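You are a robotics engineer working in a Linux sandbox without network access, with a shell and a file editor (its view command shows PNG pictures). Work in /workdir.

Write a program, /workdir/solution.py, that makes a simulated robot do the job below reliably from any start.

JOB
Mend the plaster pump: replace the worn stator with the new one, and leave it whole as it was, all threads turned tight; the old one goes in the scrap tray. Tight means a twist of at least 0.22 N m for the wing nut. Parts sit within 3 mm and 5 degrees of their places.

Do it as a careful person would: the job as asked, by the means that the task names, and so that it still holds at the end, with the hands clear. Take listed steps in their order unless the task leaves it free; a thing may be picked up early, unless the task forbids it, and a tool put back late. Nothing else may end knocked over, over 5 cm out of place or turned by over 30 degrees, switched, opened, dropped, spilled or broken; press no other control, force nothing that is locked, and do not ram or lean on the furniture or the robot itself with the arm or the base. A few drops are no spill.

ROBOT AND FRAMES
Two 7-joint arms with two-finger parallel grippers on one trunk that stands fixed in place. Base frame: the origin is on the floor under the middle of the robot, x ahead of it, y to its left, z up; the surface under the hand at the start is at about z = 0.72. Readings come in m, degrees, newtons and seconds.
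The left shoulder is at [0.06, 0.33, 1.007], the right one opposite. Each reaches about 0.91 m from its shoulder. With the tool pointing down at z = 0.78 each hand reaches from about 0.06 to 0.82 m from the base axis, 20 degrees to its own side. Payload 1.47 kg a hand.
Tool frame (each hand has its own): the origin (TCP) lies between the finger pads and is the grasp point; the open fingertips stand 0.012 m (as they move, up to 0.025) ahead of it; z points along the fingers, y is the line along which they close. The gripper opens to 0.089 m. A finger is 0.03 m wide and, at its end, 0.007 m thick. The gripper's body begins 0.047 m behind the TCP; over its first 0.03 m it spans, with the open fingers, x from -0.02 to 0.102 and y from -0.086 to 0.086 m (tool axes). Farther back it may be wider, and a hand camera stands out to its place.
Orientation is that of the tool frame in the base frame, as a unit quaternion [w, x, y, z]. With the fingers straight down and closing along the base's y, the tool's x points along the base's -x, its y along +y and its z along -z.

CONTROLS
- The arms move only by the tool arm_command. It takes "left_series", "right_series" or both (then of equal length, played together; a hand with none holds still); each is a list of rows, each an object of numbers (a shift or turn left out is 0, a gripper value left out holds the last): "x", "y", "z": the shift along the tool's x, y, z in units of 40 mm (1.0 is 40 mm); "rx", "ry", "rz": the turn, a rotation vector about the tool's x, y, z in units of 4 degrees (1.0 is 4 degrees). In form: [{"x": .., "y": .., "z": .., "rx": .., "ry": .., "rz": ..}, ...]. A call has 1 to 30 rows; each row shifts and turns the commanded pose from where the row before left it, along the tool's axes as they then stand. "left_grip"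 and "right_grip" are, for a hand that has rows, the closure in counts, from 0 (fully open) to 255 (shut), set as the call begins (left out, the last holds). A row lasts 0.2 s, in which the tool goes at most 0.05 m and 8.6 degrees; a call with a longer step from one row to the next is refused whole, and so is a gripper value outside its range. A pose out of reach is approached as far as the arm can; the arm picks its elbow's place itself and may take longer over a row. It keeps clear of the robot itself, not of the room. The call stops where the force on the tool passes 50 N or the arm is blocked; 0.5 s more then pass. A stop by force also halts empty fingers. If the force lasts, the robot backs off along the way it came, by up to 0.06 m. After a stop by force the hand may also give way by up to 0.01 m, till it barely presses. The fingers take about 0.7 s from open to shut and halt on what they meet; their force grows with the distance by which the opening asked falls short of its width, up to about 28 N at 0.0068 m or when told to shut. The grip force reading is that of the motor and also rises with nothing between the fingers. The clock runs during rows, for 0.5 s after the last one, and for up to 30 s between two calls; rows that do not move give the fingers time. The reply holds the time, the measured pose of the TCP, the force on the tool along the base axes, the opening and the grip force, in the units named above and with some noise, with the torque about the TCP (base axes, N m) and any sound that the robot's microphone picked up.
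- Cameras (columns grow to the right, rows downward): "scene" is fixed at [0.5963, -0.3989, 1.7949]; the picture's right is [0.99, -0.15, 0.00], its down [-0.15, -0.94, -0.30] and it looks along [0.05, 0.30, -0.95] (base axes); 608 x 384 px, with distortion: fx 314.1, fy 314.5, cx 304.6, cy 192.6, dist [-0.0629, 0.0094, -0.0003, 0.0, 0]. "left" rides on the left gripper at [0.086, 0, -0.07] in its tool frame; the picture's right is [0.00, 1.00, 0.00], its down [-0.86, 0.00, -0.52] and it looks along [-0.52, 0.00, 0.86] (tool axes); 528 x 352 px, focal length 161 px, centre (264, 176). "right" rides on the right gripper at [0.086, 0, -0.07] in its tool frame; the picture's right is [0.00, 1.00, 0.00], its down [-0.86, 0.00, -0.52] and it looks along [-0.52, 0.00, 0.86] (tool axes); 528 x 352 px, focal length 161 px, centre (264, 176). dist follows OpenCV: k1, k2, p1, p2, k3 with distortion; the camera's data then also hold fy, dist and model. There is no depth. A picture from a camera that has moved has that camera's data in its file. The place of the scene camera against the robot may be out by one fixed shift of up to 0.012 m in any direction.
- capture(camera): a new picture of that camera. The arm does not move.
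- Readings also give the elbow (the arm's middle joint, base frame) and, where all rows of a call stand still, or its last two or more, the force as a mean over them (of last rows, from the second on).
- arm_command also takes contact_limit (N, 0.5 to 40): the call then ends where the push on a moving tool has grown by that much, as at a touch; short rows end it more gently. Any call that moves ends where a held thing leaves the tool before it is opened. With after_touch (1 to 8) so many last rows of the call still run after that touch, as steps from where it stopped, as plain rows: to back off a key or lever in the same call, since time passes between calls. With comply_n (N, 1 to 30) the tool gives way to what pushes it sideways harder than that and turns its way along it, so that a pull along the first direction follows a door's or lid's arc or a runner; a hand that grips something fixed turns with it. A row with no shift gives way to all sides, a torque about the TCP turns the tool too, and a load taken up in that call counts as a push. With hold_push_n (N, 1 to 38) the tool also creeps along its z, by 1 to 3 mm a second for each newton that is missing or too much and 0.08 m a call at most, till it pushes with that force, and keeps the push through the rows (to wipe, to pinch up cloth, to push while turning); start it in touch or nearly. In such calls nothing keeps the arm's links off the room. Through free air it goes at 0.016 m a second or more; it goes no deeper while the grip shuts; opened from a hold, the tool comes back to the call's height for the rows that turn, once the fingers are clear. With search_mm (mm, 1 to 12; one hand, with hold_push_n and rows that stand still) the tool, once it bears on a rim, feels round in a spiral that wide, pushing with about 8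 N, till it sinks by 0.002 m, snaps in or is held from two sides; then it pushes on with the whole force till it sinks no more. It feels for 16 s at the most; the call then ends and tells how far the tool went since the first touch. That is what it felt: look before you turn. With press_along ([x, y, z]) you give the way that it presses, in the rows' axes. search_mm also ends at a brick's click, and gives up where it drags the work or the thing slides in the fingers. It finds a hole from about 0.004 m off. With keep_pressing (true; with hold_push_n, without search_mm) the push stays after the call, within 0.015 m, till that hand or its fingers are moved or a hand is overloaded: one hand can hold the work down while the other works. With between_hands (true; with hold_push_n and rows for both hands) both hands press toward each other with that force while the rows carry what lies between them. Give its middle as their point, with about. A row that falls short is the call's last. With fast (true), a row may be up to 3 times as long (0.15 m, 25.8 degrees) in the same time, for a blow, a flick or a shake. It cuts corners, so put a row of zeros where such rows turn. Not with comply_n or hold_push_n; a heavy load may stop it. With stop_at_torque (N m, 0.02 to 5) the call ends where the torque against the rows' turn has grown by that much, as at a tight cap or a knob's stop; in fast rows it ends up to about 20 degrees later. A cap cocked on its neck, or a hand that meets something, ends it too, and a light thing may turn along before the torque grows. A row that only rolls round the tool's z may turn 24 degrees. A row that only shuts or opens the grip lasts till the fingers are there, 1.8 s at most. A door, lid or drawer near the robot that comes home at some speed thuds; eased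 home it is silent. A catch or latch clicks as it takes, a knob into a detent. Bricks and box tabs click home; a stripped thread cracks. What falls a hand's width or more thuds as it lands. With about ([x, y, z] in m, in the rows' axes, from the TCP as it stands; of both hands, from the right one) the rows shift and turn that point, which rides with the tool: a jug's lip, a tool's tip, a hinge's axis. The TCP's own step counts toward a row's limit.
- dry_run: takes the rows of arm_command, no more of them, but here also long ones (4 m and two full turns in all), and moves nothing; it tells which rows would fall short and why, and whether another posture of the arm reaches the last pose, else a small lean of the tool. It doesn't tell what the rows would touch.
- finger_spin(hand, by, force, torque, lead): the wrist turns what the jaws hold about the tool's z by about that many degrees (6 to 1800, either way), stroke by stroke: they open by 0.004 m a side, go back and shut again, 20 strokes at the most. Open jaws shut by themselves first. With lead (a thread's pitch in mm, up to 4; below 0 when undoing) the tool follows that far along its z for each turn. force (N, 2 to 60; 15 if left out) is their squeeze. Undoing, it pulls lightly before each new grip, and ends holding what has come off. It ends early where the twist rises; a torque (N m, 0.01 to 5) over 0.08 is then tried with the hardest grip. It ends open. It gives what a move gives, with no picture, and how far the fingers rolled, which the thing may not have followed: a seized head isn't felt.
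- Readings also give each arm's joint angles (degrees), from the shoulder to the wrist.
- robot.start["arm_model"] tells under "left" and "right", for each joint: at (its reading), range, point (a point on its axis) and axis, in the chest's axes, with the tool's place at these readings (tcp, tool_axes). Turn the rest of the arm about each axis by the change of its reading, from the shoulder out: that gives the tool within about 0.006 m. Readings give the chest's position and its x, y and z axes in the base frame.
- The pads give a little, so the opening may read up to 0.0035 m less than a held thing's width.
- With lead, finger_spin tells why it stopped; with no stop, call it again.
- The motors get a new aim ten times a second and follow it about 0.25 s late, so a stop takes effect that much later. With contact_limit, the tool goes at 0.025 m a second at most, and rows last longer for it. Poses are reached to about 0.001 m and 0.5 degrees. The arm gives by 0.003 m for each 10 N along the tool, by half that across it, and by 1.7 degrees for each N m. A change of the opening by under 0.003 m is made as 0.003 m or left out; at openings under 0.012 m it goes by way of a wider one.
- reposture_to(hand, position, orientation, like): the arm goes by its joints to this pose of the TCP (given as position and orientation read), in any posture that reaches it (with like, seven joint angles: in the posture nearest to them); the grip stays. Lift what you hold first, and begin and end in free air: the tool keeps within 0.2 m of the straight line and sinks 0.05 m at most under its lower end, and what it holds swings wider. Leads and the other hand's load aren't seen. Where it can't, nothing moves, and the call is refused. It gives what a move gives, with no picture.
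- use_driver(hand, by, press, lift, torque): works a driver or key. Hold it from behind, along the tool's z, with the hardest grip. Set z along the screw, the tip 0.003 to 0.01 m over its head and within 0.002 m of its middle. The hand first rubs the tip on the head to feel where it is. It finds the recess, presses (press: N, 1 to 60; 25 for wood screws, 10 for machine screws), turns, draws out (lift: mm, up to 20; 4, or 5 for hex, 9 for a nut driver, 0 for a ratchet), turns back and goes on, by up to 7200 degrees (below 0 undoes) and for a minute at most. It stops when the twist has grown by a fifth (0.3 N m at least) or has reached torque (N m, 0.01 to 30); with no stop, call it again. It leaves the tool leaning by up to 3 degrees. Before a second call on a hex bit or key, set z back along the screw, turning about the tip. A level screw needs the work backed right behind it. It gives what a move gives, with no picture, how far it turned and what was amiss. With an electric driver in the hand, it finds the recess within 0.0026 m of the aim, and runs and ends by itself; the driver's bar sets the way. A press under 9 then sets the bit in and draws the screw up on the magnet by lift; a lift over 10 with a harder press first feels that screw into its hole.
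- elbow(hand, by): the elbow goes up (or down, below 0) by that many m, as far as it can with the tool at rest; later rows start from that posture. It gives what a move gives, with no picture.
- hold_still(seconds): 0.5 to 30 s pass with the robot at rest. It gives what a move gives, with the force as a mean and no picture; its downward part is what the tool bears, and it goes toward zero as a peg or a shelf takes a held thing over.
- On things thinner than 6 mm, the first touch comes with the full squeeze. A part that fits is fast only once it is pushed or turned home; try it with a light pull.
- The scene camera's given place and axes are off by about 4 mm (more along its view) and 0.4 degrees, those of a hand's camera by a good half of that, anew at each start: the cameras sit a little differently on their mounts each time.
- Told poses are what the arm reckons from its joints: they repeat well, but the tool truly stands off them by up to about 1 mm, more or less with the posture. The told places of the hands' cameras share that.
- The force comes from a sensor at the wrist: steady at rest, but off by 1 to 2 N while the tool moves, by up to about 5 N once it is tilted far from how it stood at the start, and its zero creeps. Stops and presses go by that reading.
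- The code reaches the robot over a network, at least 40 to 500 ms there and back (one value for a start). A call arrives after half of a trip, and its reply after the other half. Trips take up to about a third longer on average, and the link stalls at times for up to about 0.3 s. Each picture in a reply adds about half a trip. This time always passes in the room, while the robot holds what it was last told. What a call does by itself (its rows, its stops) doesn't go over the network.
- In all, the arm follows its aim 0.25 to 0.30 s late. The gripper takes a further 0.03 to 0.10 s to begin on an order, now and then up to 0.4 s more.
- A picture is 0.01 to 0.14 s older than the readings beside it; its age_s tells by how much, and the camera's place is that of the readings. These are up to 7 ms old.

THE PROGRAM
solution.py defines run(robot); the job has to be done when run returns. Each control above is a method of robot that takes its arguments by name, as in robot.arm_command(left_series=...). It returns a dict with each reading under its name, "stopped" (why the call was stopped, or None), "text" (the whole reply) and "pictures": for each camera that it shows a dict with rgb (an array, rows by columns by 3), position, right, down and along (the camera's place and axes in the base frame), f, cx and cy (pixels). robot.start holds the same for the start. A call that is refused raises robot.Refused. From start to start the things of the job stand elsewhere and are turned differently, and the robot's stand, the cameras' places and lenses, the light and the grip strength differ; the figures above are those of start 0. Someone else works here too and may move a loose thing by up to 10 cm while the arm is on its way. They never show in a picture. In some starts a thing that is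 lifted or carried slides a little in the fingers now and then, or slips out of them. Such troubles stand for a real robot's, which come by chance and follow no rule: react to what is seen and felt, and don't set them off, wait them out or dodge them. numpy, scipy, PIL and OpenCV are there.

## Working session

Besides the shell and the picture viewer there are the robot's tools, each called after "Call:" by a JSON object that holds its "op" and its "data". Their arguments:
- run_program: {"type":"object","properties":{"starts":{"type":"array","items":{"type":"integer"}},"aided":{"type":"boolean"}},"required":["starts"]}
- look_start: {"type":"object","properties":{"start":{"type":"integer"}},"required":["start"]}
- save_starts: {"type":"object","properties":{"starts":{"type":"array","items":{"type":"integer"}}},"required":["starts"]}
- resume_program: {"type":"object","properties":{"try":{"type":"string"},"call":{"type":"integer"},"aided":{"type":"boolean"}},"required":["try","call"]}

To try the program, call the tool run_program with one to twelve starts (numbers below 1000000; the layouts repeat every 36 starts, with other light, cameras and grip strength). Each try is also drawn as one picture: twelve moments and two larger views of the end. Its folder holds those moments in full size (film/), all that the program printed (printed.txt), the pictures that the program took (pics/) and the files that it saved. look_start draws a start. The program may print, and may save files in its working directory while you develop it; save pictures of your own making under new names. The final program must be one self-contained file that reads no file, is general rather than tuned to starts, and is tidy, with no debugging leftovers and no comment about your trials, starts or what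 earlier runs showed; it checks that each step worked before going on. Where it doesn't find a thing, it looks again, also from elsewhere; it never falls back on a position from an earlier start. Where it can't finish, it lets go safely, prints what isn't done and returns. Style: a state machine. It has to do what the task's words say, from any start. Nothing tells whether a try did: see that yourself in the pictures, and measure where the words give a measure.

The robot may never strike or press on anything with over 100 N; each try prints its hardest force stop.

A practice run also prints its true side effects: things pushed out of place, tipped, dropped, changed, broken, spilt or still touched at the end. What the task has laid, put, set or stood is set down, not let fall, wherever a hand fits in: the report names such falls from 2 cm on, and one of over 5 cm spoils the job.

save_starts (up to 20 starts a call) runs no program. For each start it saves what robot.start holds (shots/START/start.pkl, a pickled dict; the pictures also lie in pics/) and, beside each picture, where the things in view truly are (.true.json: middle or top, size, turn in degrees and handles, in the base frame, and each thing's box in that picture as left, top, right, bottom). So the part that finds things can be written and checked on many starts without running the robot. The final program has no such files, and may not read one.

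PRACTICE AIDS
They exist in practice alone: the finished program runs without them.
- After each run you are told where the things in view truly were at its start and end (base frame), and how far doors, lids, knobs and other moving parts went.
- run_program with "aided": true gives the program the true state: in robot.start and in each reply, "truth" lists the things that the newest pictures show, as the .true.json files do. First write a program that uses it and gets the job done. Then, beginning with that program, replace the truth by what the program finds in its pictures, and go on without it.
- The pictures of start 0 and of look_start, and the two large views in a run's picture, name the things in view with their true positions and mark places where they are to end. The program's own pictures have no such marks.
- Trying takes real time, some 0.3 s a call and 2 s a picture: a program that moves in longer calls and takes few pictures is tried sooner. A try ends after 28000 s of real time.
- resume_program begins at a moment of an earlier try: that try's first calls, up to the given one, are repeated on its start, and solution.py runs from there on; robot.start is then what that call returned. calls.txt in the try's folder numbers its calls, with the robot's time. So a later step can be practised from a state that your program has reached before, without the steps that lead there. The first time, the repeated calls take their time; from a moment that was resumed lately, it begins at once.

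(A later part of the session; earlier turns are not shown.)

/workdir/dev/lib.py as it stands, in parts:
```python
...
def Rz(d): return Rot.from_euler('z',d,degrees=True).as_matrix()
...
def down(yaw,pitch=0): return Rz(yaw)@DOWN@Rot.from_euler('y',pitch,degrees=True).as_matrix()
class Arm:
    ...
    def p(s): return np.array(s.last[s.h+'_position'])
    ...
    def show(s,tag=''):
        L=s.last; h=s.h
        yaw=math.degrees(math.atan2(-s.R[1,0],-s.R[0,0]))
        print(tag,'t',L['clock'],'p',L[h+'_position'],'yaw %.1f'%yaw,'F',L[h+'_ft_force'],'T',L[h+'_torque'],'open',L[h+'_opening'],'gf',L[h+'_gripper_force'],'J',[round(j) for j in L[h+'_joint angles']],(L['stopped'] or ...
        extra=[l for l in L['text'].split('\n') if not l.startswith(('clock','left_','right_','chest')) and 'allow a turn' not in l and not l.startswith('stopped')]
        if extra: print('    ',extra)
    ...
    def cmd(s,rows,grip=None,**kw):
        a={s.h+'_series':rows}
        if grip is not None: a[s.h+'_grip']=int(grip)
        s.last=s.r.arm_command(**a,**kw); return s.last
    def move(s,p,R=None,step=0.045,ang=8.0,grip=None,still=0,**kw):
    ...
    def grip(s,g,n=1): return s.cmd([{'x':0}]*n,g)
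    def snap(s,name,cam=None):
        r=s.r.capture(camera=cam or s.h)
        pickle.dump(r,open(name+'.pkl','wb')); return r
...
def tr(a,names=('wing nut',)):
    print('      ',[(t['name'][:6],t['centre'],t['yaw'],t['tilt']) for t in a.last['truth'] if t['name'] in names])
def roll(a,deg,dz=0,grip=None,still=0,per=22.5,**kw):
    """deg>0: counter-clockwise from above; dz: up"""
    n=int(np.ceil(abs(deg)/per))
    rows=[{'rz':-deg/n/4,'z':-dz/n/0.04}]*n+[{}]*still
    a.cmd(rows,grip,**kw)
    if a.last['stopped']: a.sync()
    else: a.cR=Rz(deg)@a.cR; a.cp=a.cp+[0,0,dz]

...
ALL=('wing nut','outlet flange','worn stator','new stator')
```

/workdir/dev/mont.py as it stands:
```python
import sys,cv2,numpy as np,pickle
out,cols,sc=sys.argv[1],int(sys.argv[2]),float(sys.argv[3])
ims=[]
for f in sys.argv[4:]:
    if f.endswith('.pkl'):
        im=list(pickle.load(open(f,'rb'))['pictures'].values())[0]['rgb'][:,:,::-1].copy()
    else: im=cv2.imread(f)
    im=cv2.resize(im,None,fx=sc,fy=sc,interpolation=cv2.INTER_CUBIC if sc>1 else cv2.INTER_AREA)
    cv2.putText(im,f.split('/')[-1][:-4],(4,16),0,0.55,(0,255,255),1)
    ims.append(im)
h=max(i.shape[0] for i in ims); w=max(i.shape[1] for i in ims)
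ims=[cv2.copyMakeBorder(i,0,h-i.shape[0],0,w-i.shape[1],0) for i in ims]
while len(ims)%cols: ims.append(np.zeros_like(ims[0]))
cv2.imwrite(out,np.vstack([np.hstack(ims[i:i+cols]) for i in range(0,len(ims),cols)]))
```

Call:
{"op": "resume_program", "data": {"try": "008_start0", "call": 31, "aided": true}}

```text
start 0: the program ran to its end; ended at 196 s after 49 calls; force stops 0; side effects: none; picture: runs/010_start0/film.png
truly, at the start (base frame, m): new stator middle [0.683, -0.327, 0.77], turned -128.0 degrees; outlet flange middle [0.658, -0.141, 0.869], turned -45.0 degrees; wing nut middle [0.617, -0.1, 0.867], turned -45.0 degrees; wing nut middle [0.699, -0.182, 0.867], turned -45.0 degrees; worn stator middle [0.658, -0.141, 0.796], turned -45.0 degrees; worm scrap top [0.427, -0.076, 0.724], turned -58.0 degrees
truly, at the end (base frame, m): new stator middle [0.683, -0.327, 0.77], turned -128.0 degrees; outlet flange middle [0.658, -0.141, 0.869], turned -45.0 degrees; wing nut middle [0.558, -0.238, 0.731], turned 135.0 degrees; wing nut middle [0.6, -0.28, 0.731], turned 135.0 degrees; worn stator middle [0.658, -0.141, 0.796], turned -45.0 degrees; worm scrap top [0.427, -0.076, 0.724], turned -58.0 degrees; scrap tray middle [0.427, -0.076, 0.737], turned -58.0 degrees; pump leaflet middle [0.939, 0.038, 0.853], turned -48.0 degrees; switch rocker middle [0.888, -0.307, 0.727], turned -45.0 degrees; socket cover middle [0.824, -0.371, 0.727], turned -45.0 degrees; wall box middle [0.895, -0.435, 0.743], turned -45.0 degrees; wall box middle [0.967, -0.362, 0.743], turned -45.0 degrees
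low t 90.4 p [0.5588, -0.2398, 0.7699] yaw -45.0 F [0.2, 0.7, -0.4] T [-0.1, 0.01, -0.01] open 0.0044 gf 25.8 J [-12, 27, 22, 120, -16, 37, -113] 
touch t 92.8 p [0.559, -0.2395, 0.7596] yaw -45.0 F [0.2, 0.7, 0.6] T [-0.11, 0.05, 0.0] open 0.0044 gf 26.1 J [-11, 28, 22, 119, -17, 36, -112] stopped in row 8 (right hand): the force on the tool changed by as much as was asked; the 
       [('wing n', [0.559, -0.238, 0.732], 135.0, 0), ('wing n', [0.699, -0.182, 0.867], -45.0, 0)]
       [('wing n', [0.558, -0.238, 0.731], 135.0, 0), ('wing n', [0.699, -0.182, 0.867], -45.0, 0)]
turned 11 t 175.0 p [0.6995, -0.1835, 0.9032] yaw -45.0 F [2.1, -1.9, -3.7] T [-0.21, -0.14, -0.03] open 0.0044 gf 26.4 J [-2, 43, 24, 69, -17, 72, -113] 
       [('wing n', [0.558, -0.238, 0.731], 135.0, 0), ('wing n', [0.699, -0.182, 0.875], -45.0, 0)]
turned 12 t 181.1 p [0.6993, -0.183, 0.9074] yaw -44.9 F [1.5, -1.9, -0.7] T [-0.15, 0.0, 0.0] open 0.0044 gf 26.6 J [-2, 43, 24, 69, -17, 72, -114] 
       [('wing n', [0.558, -0.238, 0.731], 135.0, 0), ('wing n', [0.698, -0.181, 0.879], 135.0, 0)]
lift t 182.8 p [0.6989, -0.182, 0.9273] yaw -45.0 F [0.4, 0.3, -0.3] T [-0.05, 0.04, 0.0] open 0.0044 gf 26.3 J [-2, 42, 24, 66, -17, 75, -114] 
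       [('wing n', [0.558, -0.238, 0.731], 135.0, 0), ('wing n', [0.698, -0.18, 0.899], 135.0, 0)]
low t 186.9 p [0.6013, -0.2821, 0.7728] yaw -45.0 F [0.5, 0.2, 0.3] T [-0.03, 0.05, 0.01] open 0.0044 gf 25.9 J [-17, 32, 24, 111, -19, 41, -117] 
touch t 189.6 p [0.6014, -0.2819, 0.7595] yaw -45.0 F [0.0, -0.3, 0.4] T [0.02, 0.01, 0.01] open 0.0044 gf 26.7 J [-16, 34, 23, 111, -20, 40, -117] stopped in row 10 (right hand): the force on the tool changed by as much as was asked; the
       [('wing n', [0.558, -0.238, 0.731], 135.0, 0), ('wing n', [0.6, -0.28, 0.732], 135.0, 0)]
       [('wing n', [0.558, -0.238, 0.731], 135.0, 0), ('wing n', [0.6, -0.28, 0.731], 135.0, 0)]
170.39200162887573
```

```bash
cd /workdir; tail -2 runs/010_start0/calls.txt
```

```text
79 195.6 s arm_command
80 195.9 s capture
```

```bash
cd /workdir; cat > solution.py <<'EOF'
import sys; sys.path.insert(0,'/workdir/dev')
from lib import *
import time
C=np.array([0.658,-0.141,0.])
def L(x,y,z): return C+Rz(-45)@np.array([x,y,z])
def run(robot):
    t0=time.time()
    a=Arm(robot,'right'); a.cR=down(-45); a.cp=L(0,0,0.95)
    a.move(L(0,0,0.865),step=0.02,still=2); a.show('down'); a.snap('v0')
    a.grip(255); a.show('grip')
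    a.move(L(0,0,0.90),step=0.005,contact_limit=15,still=2); a.show('lift'); tr(a,ALL); a.snap('v1')
    if a.last['stopped']: return
    a.move(L(0,0,0.93)); a.move(L(0.0,-0.23,0.93)); a.move(L(0.0,-0.23,0.755),still=3); a.show('low')
    a.move(L(0,-0.23,0.735),step=0.002,contact_limit=4); a.show('touch'); tr(a,ALL)
    a.grip(0); a.move(a.cp+[0,0,0.06]); tr(a,ALL); a.snap('v2')
    a.move(np.r_[a.cp[:2],0.92]); a.move(L(0,0,0.92)); a.snap('v3')
    a.move(L(0,0,0.835),step=0.02,still=3); a.show('down'); a.snap('v4')
    a.grip(255,3); a.show('grip')
    for k in range(4):
        a.move(a.cp+[0,0,0.03],step=0.005,contact_limit=30,still=0); a.show('lift'); tr(a,ALL)
        if a.last['stopped']: break
    a.snap('v5')
    print(time.time()-t0)
EOF
```

```text
(no output)
```

Call:
{"op": "resume_program", "data": {"try": "010_start0", "call": 80, "aided": true}}

```text
start 0: the program ran to its end; ended at 232 s after 23 calls; force stops 0; side effects: worm worn is still touched; picture: runs/011_start0/film.png
truly, at the start (base frame, m): new stator middle [0.683, -0.327, 0.77], turned -128.0 degrees; outlet flange middle [0.658, -0.141, 0.869], turned -45.0 degrees; wing nut middle [0.617, -0.1, 0.867], turned -45.0 degrees; wing nut middle [0.699, -0.182, 0.867], turned -45.0 degrees; worn stator middle [0.658, -0.141, 0.796], turned -45.0 degrees; worm scrap top [0.427, -0.076, 0.724], turned -58.0 degrees
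truly, at the end (base frame, m): new stator middle [0.683, -0.327, 0.77], turned -128.0 degrees; outlet flange middle [0.496, -0.303, 0.747], turned -45.0 degrees; wing nut middle [0.558, -0.238, 0.731], turned 135.0 degrees; wing nut middle [0.6, -0.28, 0.731], turned 135.0 degrees; worn stator middle [0.659, -0.141, 0.916], turned -45.0 degrees; worm scrap top [0.427, -0.076, 0.724], turned -58.0 degrees; scrap tray middle [0.427, -0.076, 0.737], turned -58.0 degrees; pump leaflet middle [0.939, 0.038, 0.853], turned -48.0 degrees; switch rocker middle [0.888, -0.307, 0.727], turned -45.0 degrees; socket cover middle [0.824, -0.371, 0.727], turned -45.0 degrees; wall box middle [0.895, -0.435, 0.743], turned -45.0 degrees; wall box middle [0.967, -0.362, 0.743], turned -45.0 degrees
 yaw -45.0 F [0.2, 0.1, -2.5] T [-0.02, 0.03, 0.01] open 0.0621 gf 27.6 J [-20, 21, 22, 136, -17, 26, -119] stopped in row 9 (right hand): the force on the tool changed by as much as was asked; the 
       [('new st', [0.683, -0.327, 0.77], -128.0, 0), ('outlet', [0.496, -0.303, 0.747], -45.0, 0), ('wing n', [0.558, -0.238, 0.731], 135.0, 0), ('wing n', [0.6, -0.28, 0.731], 135.0, 0), ('worn s', [0.658, -0.141, 0.796], -45.0, 0)]
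       [('new st', [0.683, -0.327, 0.77], -128.0, 0), ('outlet', [0.496, -0.303, 0.747], -45.0, 0), ('wing n', [0.558, -0.238, 0.731], 135.0, 0), ('wing n', [0.6, -0.28, 0.731], 135.0, 0), ('worn s', [0.658, -0.141, 0.796], -45.0, 0)]
down t 220.9 p [0.6576, -0.1405, 0.8344] yaw -45.0 F [0.3, 0.0, 0.1] T [-0.01, 0.04, 0.01] open 0.0888 gf 0.0 J [-2, 41, 27, 84, -21, 59, -106] 
grip t 222.9 p [0.6575, -0.1409, 0.8345] yaw -45.0 F [0.1, -0.2, 0.1] T [0.0, 0.04, 0.01] open 0.0499 gf 27.7 J [-3, 41, 27, 85, -21, 59, -106] 
lift t 225.0 p [0.6578, -0.1408, 0.8646] yaw -45.0 F [0.6, 0.3, -4.0] T [-0.05, 0.08, 0.0] open 0.0499 gf 28.1 J [-3, 39, 28, 83, -20, 62, -106] 
       [('new st', [0.683, -0.327, 0.77], -128.0, 0), ('outlet', [0.496, -0.303, 0.747], -45.0, 0), ('wing n', [0.558, -0.238, 0.731], 135.0, 0), ('wing n', [0.6, -0.28, 0.731], 135.0, 0), ('worn s', [0.658, -0.141, 0.826], -45.0, 0)]
lift t 227.1 p [0.6579, -0.1406, 0.8943] yaw -45.0 F [0.2, 0.2, -3.7] T [-0.03, 0.03, 0.0] open 0.0499 gf 27.9 J [-3, 38, 28, 81, -18, 66, -107] 
       [('new st', [0.683, -0.327, 0.77], -128.0, 0), ('outlet', [0.496, -0.303, 0.747], -45.0, 0), ('wing n', [0.558, -0.238, 0.731], 135.0, 0), ('wing n', [0.6, -0.28, 0.731], 135.0, 0), ('worn s', [0.658, -0.141, 0.856], -45.0, 0)]
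lift t 229.2 p [0.6579, -0.1412, 0.9257] yaw -45.0 F [0.7, 0.1, -4.4] T [-0.03, 0.1, 0.01] open 0.0499 gf 27.6 J [-3, 36, 29, 78, -18, 70, -108] 
       [('new st', [0.683, -0.327, 0.77], -128.0, 0), ('outlet', [0.496, -0.303, 0.747], -45.0, 0), ('wing n', [0.558, -0.238, 0.731], 135.0, 0), ('wing n', [0.6, -0.28, 0.731], 135.0, 0), ('worn s', [0.659, -0.141, 0.887], -45.0, 0)]
lift t 231.4 p [0.6581, -0.141, 0.9552] yaw -45.0 F [0.2, 0.4, -4.0] T [-0.07, 0.02, 0.0] open 0.0499 gf 28.1 J [-2, 35, 29, 74, -17, 75, -108] 
       [('new st', [0.683, -0.327, 0.77], -128.0, 0), ('outlet', [0.496, -0.303, 0.747], -45.0, 0), ('wing n', [0.558, -0.238, 0.731], 135.0, 0), ('wing n', [0.6, -0.28, 0.731], 135.0, 0), ('worn s', [0.659, -0.141, 0.916], -45.0, 0)]
77.40958857536316
```

```bash
cd /workdir; tail -2 runs/011_start0/calls.txt; python3 dev/mont.py pics/z.png 2 1.6 runs/011_start0/v?.pkl
```

```text
102 231.4 s arm_command
103 231.6 s capture
```

View /workdir/pics/z.png

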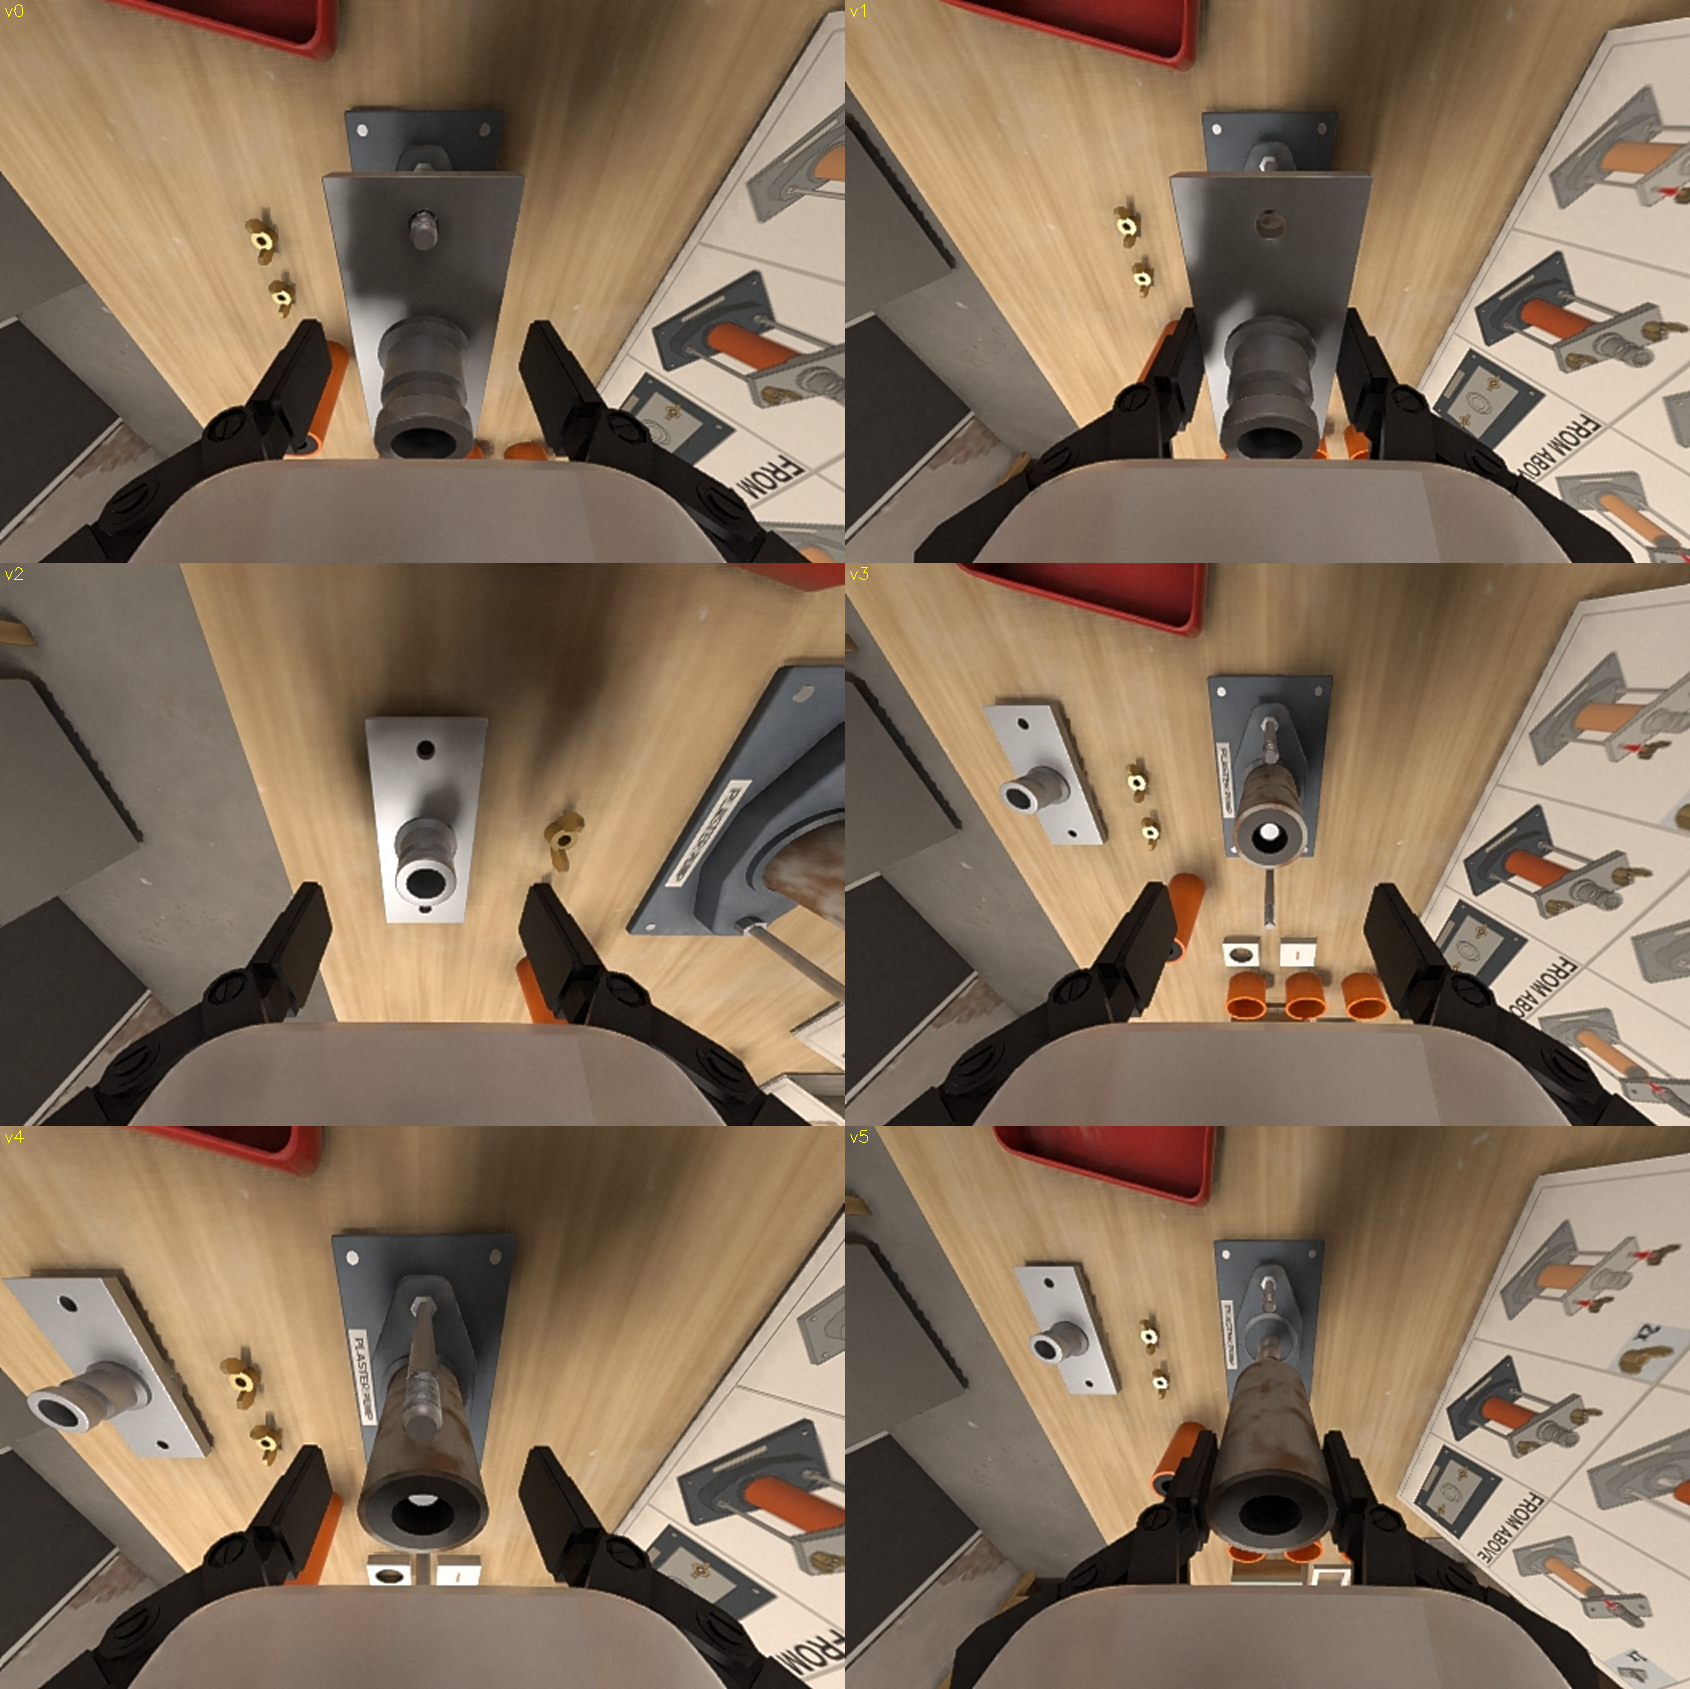

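```bash
cd /workdir; grep -v "^   " runs/011_start0/printed.txt | cut -c1-130 | head -5; cat > solution.py <<'EOF'
import sys; sys.path.insert(0,'/workdir/dev')
from lib import *
import time
C=np.array([0.658,-0.141,0.])
def L(x,y,z): return C+Rz(-45)@np.array([x,y,z])
def run(robot):
    t0=time.time()
    a=Arm(robot,'right'); a.cR=down(-45); a.cp=L(0,0,0.95)
    def up(z): a.move(np.r_[a.cp[:2],z])
    a.move(L(0,0,0.865),step=0.03); a.grip(255)
    a.move(L(0,0,0.90),step=0.01)
    a.move(L(0,0,0.93)); a.move(L(0.0,-0.23,0.93)); a.move(L(0.0,-0.23,0.750))
    a.move(L(0,-0.23,0.735),step=0.002,contact_limit=4); a.show('touch'); tr(a,('outlet flange',)); pf=a.cp.copy()
    a.grip(0); up(0.92); a.move(L(0,0,0.92))
    a.move(L(0,0,0.825),step=0.03); a.grip(255)
    a.move(L(0,0,0.97),step=0.03)
    T=np.array([0.427,-0.076,0])
    a.move(T+[0,0,0.97]); a.move(T+[0,0,0.815]); a.move(T+[0,0,0.79],step=0.003,contact_limit=5); a.show('tray'); tr(a,('worn stator',))
    a.grip(0); up(0.93); a.move(L(0,0,0.93)); a.snap('v0')
    N=np.array([0.683,-0.327,0])
    a.move(N+[0,0,0.93]); a.snap('v1'); a.move(N+[0,0,0.80],step=0.03); a.grip(255); a.show('new'); up(0.97); a.snap('v2')
    for off in (0.006,0.004,0.0025):
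        a.move(L(off,0,0.97)); a.move(L(off,0,0.93)); a.show('over')
        a.move(L(off,0,0.88),step=0.004,contact_limit=6); a.show('in %s'%off); tr(a,('new stator',))
        if not a.last['stopped']: break
        up(0.93)
    a.move(L(0,0,0.88)); a.move(L(0,0,0.815),step=0.005,contact_limit=8); a.show('seat'); tr(a,('new stator',))
    a.grip(0); up(0.93); tr(a,('new stator',)); a.snap('v3')
    a.move(np.r_[pf[:2],0.93]); a.move(pf); a.grip(255); up(0.93)
    for off in (0.003,0.002,0.0012,0):
        a.move(L(off,0,0.895),still=2); a.show('over')
        a.move(L(off,0,0.855),step=0.003,contact_limit=6); a.show('in %s'%off); tr(a,('outlet flange',))
        if a.p[2]<0.867: break
        up(0.895)
    a.grip(0); up(0.93); tr(a,ALL); a.snap('v4')
    P=L(0,-0.14,0)
    a.move(P+[0,0,0.93],grip=110); a.move(P+[0,0,0.80]); a.snap('v5'); a.move(P+[0,0,0.7595],step=0.02); a.grip(255); up(0.93)
    a.move(L(-0.058,0,0.93)); a.move(L(-0.058,0,0.915),still=2); a.show('over'); tr(a)
    print(time.time()-t0)
EOF
```

```text
down t 198.1 p [0.6578, -0.1406, 0.8648] yaw -45.0 F [0.0, -0.1, 0.5] T [0.0, -0.02, 0.01] open 0.0888 gf 0.1 J [-3, 39, 28, 83, -
grip t 200.3 p [0.6576, -0.1409, 0.8649] yaw -45.0 F [0.6, 0.1, 0.2] T [-0.04, 0.07, 0.01] open 0.0621 gf 28.1 J [-3, 39, 28, 83, 
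lift t 203.0 p [0.6581, -0.1408, 0.9002] yaw -45.0 F [0.4, 0.2, -2.4] T [-0.05, 0.05, 0.01] open 0.0621 gf 27.9 J [-3, 37, 28, 80,
low t 208.4 p [0.4947, -0.3031, 0.7542] yaw -45.0 F [0.2, -0.2, -2.5] T [0.02, 0.02, 0.01] open 0.0621 gf 28.0 J [-21, 19, 23, 136
touch t 210.9 p [0.4952, -0.303, 0.743] yaw -45.0 F [0.2, 0.1, -2.5] T [-0.02, 0.03, 0.01] open 0.0621 gf 27.6 J [-20, 21, 22, 136
```

Call:
{"op": "resume_program", "data": {"try": "010_start0", "call": 80, "aided": true}}

```text
start 0: the program ran to its end; ended at 302 s after 65 calls; force stops 0; side effects: worm nut0 is still touched; picture: runs/012_start0/film.png
truly, at the start (base frame, m): new stator middle [0.683, -0.327, 0.77], turned -128.0 degrees; outlet flange middle [0.658, -0.141, 0.869], turned -45.0 degrees; wing nut middle [0.617, -0.1, 0.867], turned -45.0 degrees; wing nut middle [0.699, -0.182, 0.867], turned -45.0 degrees; worn stator middle [0.658, -0.141, 0.796], turned -45.0 degrees; worm scrap top [0.427, -0.076, 0.724], turned -58.0 degrees
truly, at the end (base frame, m): new stator middle [0.658, -0.141, 0.796], turned -127.0 degrees; outlet flange middle [0.658, -0.141, 0.869], turned -45.0 degrees; wing nut middle [0.616, -0.099, 0.887], turned 135.0 degrees; wing nut middle [0.6, -0.28, 0.731], turned 135.0 degrees; worn stator middle [0.427, -0.076, 0.774], turned -45.0 degrees; worm scrap top [0.427, -0.076, 0.724], turned -58.0 degrees; scrap tray middle [0.427, -0.076, 0.737], turned -58.0 degrees; pump leaflet middle [0.939, 0.038, 0.853], turned -48.0 degrees; switch rocker middle [0.888, -0.307, 0.727], turned -45.0 degrees; socket cover middle [0.824, -0.371, 0.727], turned -45.0 degrees
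 gf 27.5 J [-1, 42, 25, 85, -20, 58, -106] stopped in row 14 (right hand): the force on the tool changed by as much as was asked; the
       [('new st', [0.659, -0.141, 0.796], -127.0, 0)]
       [('new st', [0.658, -0.14, 0.796], -127.0, 0)]
over t 268.6 p [0.6596, -0.1429, 0.8939] yaw -45.1 F [0.1, -0.1, -2.5] T [0.01, 0.01, 0.01] open 0.0621 gf 28.1 J [-2, 37, 27, 81, -18, 66, -108] 
in 0.003 t 270.5 p [0.6602, -0.1427, 0.8867] yaw -45.0 F [0.4, -0.3, -2.2] T [0.03, 0.0, 0.02] open 0.0621 gf 28.1 J [-2, 38, 27, 81, -18, 65, -107] stopped in row 6 (right hand): the force on the tool changed by as much as was asked; the 
       [('outlet', [0.661, -0.143, 0.892], -45.0, 0)]
over t 272.7 p [0.6592, -0.1418, 0.8946] yaw -45.0 F [0.4, -0.3, -2.6] T [0.03, 0.04, 0.01] open 0.0621 gf 28.3 J [-2, 37, 27, 81, -18, 66, -108] 
in 0.002 t 274.6 p [0.6597, -0.1419, 0.8864] yaw -45.0 F [0.6, 0.0, -1.5] T [-0.02, 0.05, 0.01] open 0.0621 gf 28.1 J [-2, 38, 27, 81, -18, 65, -107] stopped in row 6 (right hand): the force on the tool changed by as much as was asked; the 
       [('outlet', [0.661, -0.142, 0.892], -45.0, 0)]
over t 276.9 p [0.6583, -0.1421, 0.895] yaw -45.0 F [0.3, -0.1, -2.3] T [0.0, 0.03, 0.01] open 0.0621 gf 28.0 J [-2, 37, 27, 81, -18, 66, -108] 
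in 0.0012 t 280.1 p [0.6581, -0.141, 0.8674] yaw -45.0 F [-0.2, 0.4, -1.8] T [0.01, 0.07, 0.02] open 0.0621 gf 27.9 J [-2, 39, 26, 83, -18, 63, -107] stopped in row 12 (right hand): the force on the tool changed by as much as was asked; the
       [('outlet', [0.659, -0.141, 0.873], -45.0, 0)]
over t 282.5 p [0.6578, -0.1408, 0.895] yaw -45.0 F [0.7, -0.1, -2.6] T [0.0, 0.09, 0.0] open 0.0621 gf 28.1 J [-2, 37, 27, 81, -18, 66, -107] 
in 0 t 285.7 p [0.6579, -0.1407, 0.8674] yaw -45.0 F [0.2, 0.0, -1.9] T [-0.01, 0.07, 0.02] open 0.0621 gf 27.5 J [-2, 39, 26, 83, -18, 63, -107] stopped in row 12 (right hand): the force on the tool changed by as much as was asked; the
       [('outlet', [0.659, -0.141, 0.873], -45.0, 0)]
       [('new st', [0.658, -0.141, 0.796], -127.0, 0), ('outlet', [0.658, -0.141, 0.869], -45.0, 0), ('wing n', [0.558, -0.238, 0.731], 135.0, 0), ('wing n', [0.6, -0.28, 0.731], 135.0, 0), ('worn s', [0.427, -0.076, 0.774], -45.0, 0)]
over t 301.4 p [0.6168, -0.1001, 0.9152] yaw -45.0 F [0.6, 0.0, -0.2] T [-0.01, 0.08, 0.01] open 0.0044 gf 26.0 J [-1, 31, 30, 87, -17, 66, -102] 
       [('wing n', [0.616, -0.099, 0.887], 135.0, 1), ('wing n', [0.6, -0.28, 0.731], 135.0, 0)]
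213.54732584953308
```

```bash
cd /workdir; tail -2 runs/012_start0/calls.txt; cut -c1-135 runs/012_start0/printed.txt | head -22
```

```text
144 300.0 s arm_command
145 301.4 s arm_command
touch t 207.4 p [0.4954, -0.3031, 0.7424] yaw -45.0 F [0.5, 0.3, -2.2] T [-0.05, 0.06, 0.01] open 0.0621 gf 27.7 J [-20, 21, 22, 136, -
       [('outlet', [0.496, -0.303, 0.747], -45.0, 0)]
tray t 224.5 p [0.427, -0.0761, 0.8029] yaw -45.1 F [0.1, 0.2, -2.3] T [-0.05, 0.0, 0.01] open 0.0499 gf 28.0 J [-1, 14, 35, 133, -14, 
       [('worn s', [0.427, -0.076, 0.774], -45.0, 0)]
new t 235.1 p [0.6821, -0.3268, 0.8002] yaw -45.0 F [0.2, -1.0, 0.0] T [0.01, 0.03, -0.01] open 0.0497 gf 27.6 J [-17, 42, 22, 88, -19,
over t 241.2 p [0.6619, -0.1454, 0.9313] yaw -45.2 F [0.8, -0.1, -4.3] T [0.0, 0.11, 0.01] open 0.0497 gf 27.9 J [-2, 36, 28, 76, -17, 
in 0.006 t 243.2 p [0.6626, -0.1456, 0.9149] yaw -45.1 F [0.2, -0.6, -3.7] T [0.08, 0.01, 0.01] open 0.0497 gf 28.0 J [-2, 37, 27, 78, 
       [('new st', [0.663, -0.146, 0.885], -127.0, 2)]
over t 246.7 p [0.6611, -0.1435, 0.9318] yaw -45.2 F [0.8, 0.1, -2.0] T [0.0, 0.08, 0.01] open 0.0497 gf 27.8 J [-2, 36, 28, 77, -17, 7
in 0.004 t 250.0 p [0.6596, -0.143, 0.8808] yaw -45.2 F [-2.1, 0.8, -2.0] T [-0.02, 0.18, 0.01] open 0.0497 gf 28.2 J [-2, 38, 27, 81, 
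       [('new st', [0.66, -0.143, 0.851], -127.0, 5)]
seat t 255.3 p [0.6576, -0.14, 0.8261] yaw -45.2 F [-0.3, -0.5, -2.0] T [-0.05, 0.04, 0.01] open 0.0492 gf 27.5 J [-1, 42, 25, 85, -20,
       [('new st', [0.659, -0.141, 0.796], -127.0, 0)]
       [('new st', [0.658, -0.14, 0.796], -127.0, 0)]
over t 268.6 p [0.6596, -0.1429, 0.8939] yaw -45.1 F [0.1, -0.1, -2.5] T [0.01, 0.01, 0.01] open 0.0621 gf 28.1 J [-2, 37, 27, 81, -18,
in 0.003 t 270.5 p [0.6602, -0.1427, 0.8867] yaw -45.0 F [0.4, -0.3, -2.2] T [0.03, 0.0, 0.02] open 0.0621 gf 28.1 J [-2, 38, 27, 81, -
       [('outlet', [0.661, -0.143, 0.892], -45.0, 0)]
over t 272.7 p [0.6592, -0.1418, 0.8946] yaw -45.0 F [0.4, -0.3, -2.6] T [0.03, 0.04, 0.01] open 0.0621 gf 28.3 J [-2, 37, 27, 81, -18,
in 0.002 t 274.6 p [0.6597, -0.1419, 0.8864] yaw -45.0 F [0.6, 0.0, -1.5] T [-0.02, 0.05, 0.01] open 0.0621 gf 28.1 J [-2, 38, 27, 81, 
       [('outlet', [0.661, -0.142, 0.892], -45.0, 0)]
over t 276.9 p [0.6583, -0.1421, 0.895] yaw -45.0 F [0.3, -0.1, -2.3] T [0.0, 0.03, 0.01] open 0.0621 gf 28.0 J [-2, 37, 27, 81, -18, 6
in 0.0012 t 280.1 p [0.6581, -0.141, 0.8674] yaw -45.0 F [-0.2, 0.4, -1.8] T [0.01, 0.07, 0.02] open 0.0621 gf 27.9 J [-2, 39, 26, 83, 
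```

```bash
cd /workdir; cat > solution.py <<'EOF'
import sys; sys.path.insert(0,'/workdir/dev')
from lib import *
import time
C=np.array([0.658,-0.141,0.])
def L(x,y,z): return C+Rz(-45)@np.array([x,y,z])
def t1(a): print('      ',[(t['centre'],t['yaw'],t['tilt']) for t in a.last['truth'] if t['name']=='wing nut' and t['centre'][2]>0.8])
def run(robot):
    t0=time.time()
    a=Arm(robot,'right'); a.cR=down(-45); a.cp=L(-0.058,0,0.915)
    def up(z): a.move(np.r_[a.cp[:2],z])
    for off in ((0.004,0),(0.003,0),(0.002,0),(0,0.002),(0,0.0012),(0.001,0)):
        a.move(L(-0.058+off[0],off[1],0.913))
        a.move(L(-0.058+off[0],off[1],0.897),step=0.002,contact_limit=4); a.show('in %s'%(off,)); t1(a)
        up(0.913)
    n=L(-0.0575,0,0)
    a.move(n+[0,0,0.913]); a.move(n+[0,0,0.897],step=0.002,contact_limit=4); a.show('in'); t1(a)
    z=a.cp[2]
    for k in range(16):
        a.move(n+[0,0,z-(0.002 if k<2 else 0)],down(-45),grip=255 ,still=1)
        if k<11:
            roll(a,-180,-0.000625,still=2); a.show('turn %d'%k); t1(a)
            if k<3:
                a.move(a.cp+[0,0,0.005],still=2); a.show('pull'); t1(a); a.move(a.cp-[0,0,0.005])
        else:
            for j in range(6):
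                roll(a,-30,-0.0001,per=5,still=2,stop_at_torque=0.1); a.show('slow %d'%k); t1(a)
                if a.last['stopped']: break
            if a.last['stopped']: break
        z-=0.000625
        a.cmd([{}]*2+[{'rz':-22.5/4}]*8,110); a.cR=down(-45)
    for j in range(16):
        roll(a,-5,per=2.5,still=2); a.show('tight'); t1(a)
        if abs(a.last['right_torque'][2])>0.9: break
    print(time.time()-t0)
EOF
```

```text
(no output)
```

Call:
{"op": "resume_program", "data": {"try": "012_start0", "call": 145, "aided": true}}

```text
start 0: the program ran to its end; ended at 540 s after 115 calls; force stops 0; side effects: worm flange is still touched; picture: runs/013_start0/film.png
truly, at the start (base frame, m): new stator middle [0.683, -0.327, 0.77], turned -128.0 degrees; outlet flange middle [0.658, -0.141, 0.869], turned -45.0 degrees; wing nut middle [0.617, -0.1, 0.867], turned -45.0 degrees; wing nut middle [0.699, -0.182, 0.867], turned -45.0 degrees; worn stator middle [0.658, -0.141, 0.796], turned -45.0 degrees; worm scrap top [0.427, -0.076, 0.724], turned -58.0 degrees
truly, at the end (base frame, m): new stator middle [0.658, -0.141, 0.796], turned -127.0 degrees; outlet flange middle [0.656, -0.141, 0.871], turned -46.0 degrees; wing nut middle [0.617, -0.1, 0.865], turned 135.0 degrees; wing nut middle [0.6, -0.28, 0.731], turned 135.0 degrees; worn stator middle [0.427, -0.076, 0.774], turned -45.0 degrees; worm scrap top [0.427, -0.076, 0.724], turned -58.0 degrees; scrap tray middle [0.427, -0.076, 0.737], turned -58.0 degrees; pump leaflet middle [0.939, 0.038, 0.853], turned -48.0 degrees; switch rocker middle [0.888, -0.307, 0.727], turned -45.0 degrees; socket cover middle [0.824, -0.371, 0.727], turned -45.0 degrees
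 J [3, 31, 24, 89, -14, 63, -89] 
       [([0.617, -0.1, 0.865], 135.0, 0)]
tight t 521.4 p [0.617, -0.0995, 0.9] yaw -65.0 F [0.5, -0.1, 0.3] T [0.0, 0.07, 0.01] open 0.0504 gf 0.0 J [4, 31, 23, 89, -13, 63, -85] 
       [([0.617, -0.1, 0.865], 135.0, 0)]
tight t 522.9 p [0.6171, -0.0996, 0.8999] yaw -69.8 F [0.4, -0.1, 0.5] T [-0.01, 0.07, 0.02] open 0.0504 gf 0.0 J [5, 31, 22, 89, -12, 63, -80] 
       [([0.617, -0.1, 0.865], 135.0, 0)]
tight t 524.4 p [0.617, -0.0996, 0.8998] yaw -75.0 F [0.5, -0.1, 0.7] T [0.0, 0.07, 0.01] open 0.0504 gf 0.1 J [5, 30, 22, 89, -12, 63, -75] 
       [([0.617, -0.1, 0.865], 135.0, 0)]
tight t 525.9 p [0.617, -0.0996, 0.9001] yaw -80.2 F [0.4, 0.0, 0.2] T [-0.02, 0.06, 0.01] open 0.0504 gf 0.0 J [6, 30, 21, 89, -11, 63, -70] 
       [([0.617, -0.1, 0.865], 135.0, 0)]
tight t 527.4 p [0.6171, -0.0999, 0.8999] yaw -85.2 F [0.7, 0.2, 0.5] T [-0.05, 0.11, 0.0] open 0.0504 gf 0.0 J [7, 30, 20, 89, -11, 63, -66] 
       [([0.617, -0.1, 0.865], 135.0, 0)]
tight t 528.9 p [0.617, -0.0996, 0.9] yaw -90.0 F [0.7, -0.1, 0.3] T [-0.02, 0.1, 0.01] open 0.0504 gf 0.0 J [7, 30, 19, 89, -10, 62, -61] 
       [([0.617, -0.1, 0.865], 135.0, 0)]
tight t 530.4 p [0.6171, -0.0998, 0.8999] yaw -94.9 F [0.9, 0.1, 0.4] T [-0.04, 0.13, 0.01] open 0.0504 gf 0.2 J [8, 30, 18, 89, -10, 62, -57] 
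       [([0.617, -0.1, 0.865], 135.0, 0)]
tight t 531.9 p [0.6172, -0.0993, 0.8999] yaw -100.0 F [0.1, 0.2, 0.4] T [-0.05, 0.01, 0.01] open 0.0504 gf 0.0 J [9, 30, 17, 89, -10, 63, -52] 
       [([0.617, -0.1, 0.865], 135.0, 0)]
tight t 533.5 p [0.6171, -0.0996, 0.8999] yaw -105.0 F [0.5, -0.5, 0.3] T [0.05, 0.07, 0.01] open 0.0504 gf 0.0 J [10, 30, 16, 89, -9, 63, -47] 
       [([0.617, -0.1, 0.865], 135.0, 0)]
tight t 535.0 p [0.6169, -0.0998, 0.9006] yaw -110.1 F [0.6, -0.1, 0.2] T [-0.02, 0.08, 0.0] open 0.0504 gf 0.1 J [10, 30, 16, 89, -9, 63, -42] 
       [([0.617, -0.1, 0.865], 135.0, 0)]
tight t 536.5 p [0.6169, -0.1, 0.9003] yaw -114.8 F [0.5, -0.5, 0.7] T [0.04, 0.07, 0.01] open 0.0504 gf 0.1 J [11, 30, 15, 89, -8, 63, -38] 
       [([0.617, -0.1, 0.865], 135.0, 0)]
tight t 538.1 p [0.6168, -0.0994, 0.9002] yaw -120.0 F [0.0, 1.5, 0.4] T [-0.02, 0.1, 0.03] open 0.0504 gf 0.1 J [11, 30, 14, 89, -8, 63, -33] 
       [([0.617, -0.1, 0.865], 135.0, 0)]
tight t 539.6 p [0.6171, -0.0986, 0.9005] yaw -125.0 F [0.3, 2.6, 0.4] T [0.0, 0.17, 0.06] open 0.0499 gf 0.1 J [12, 30, 13, 88, -7, 63, -28] 
       [([0.617, -0.1, 0.865], 135.0, 0)]
522.6381034851074
```

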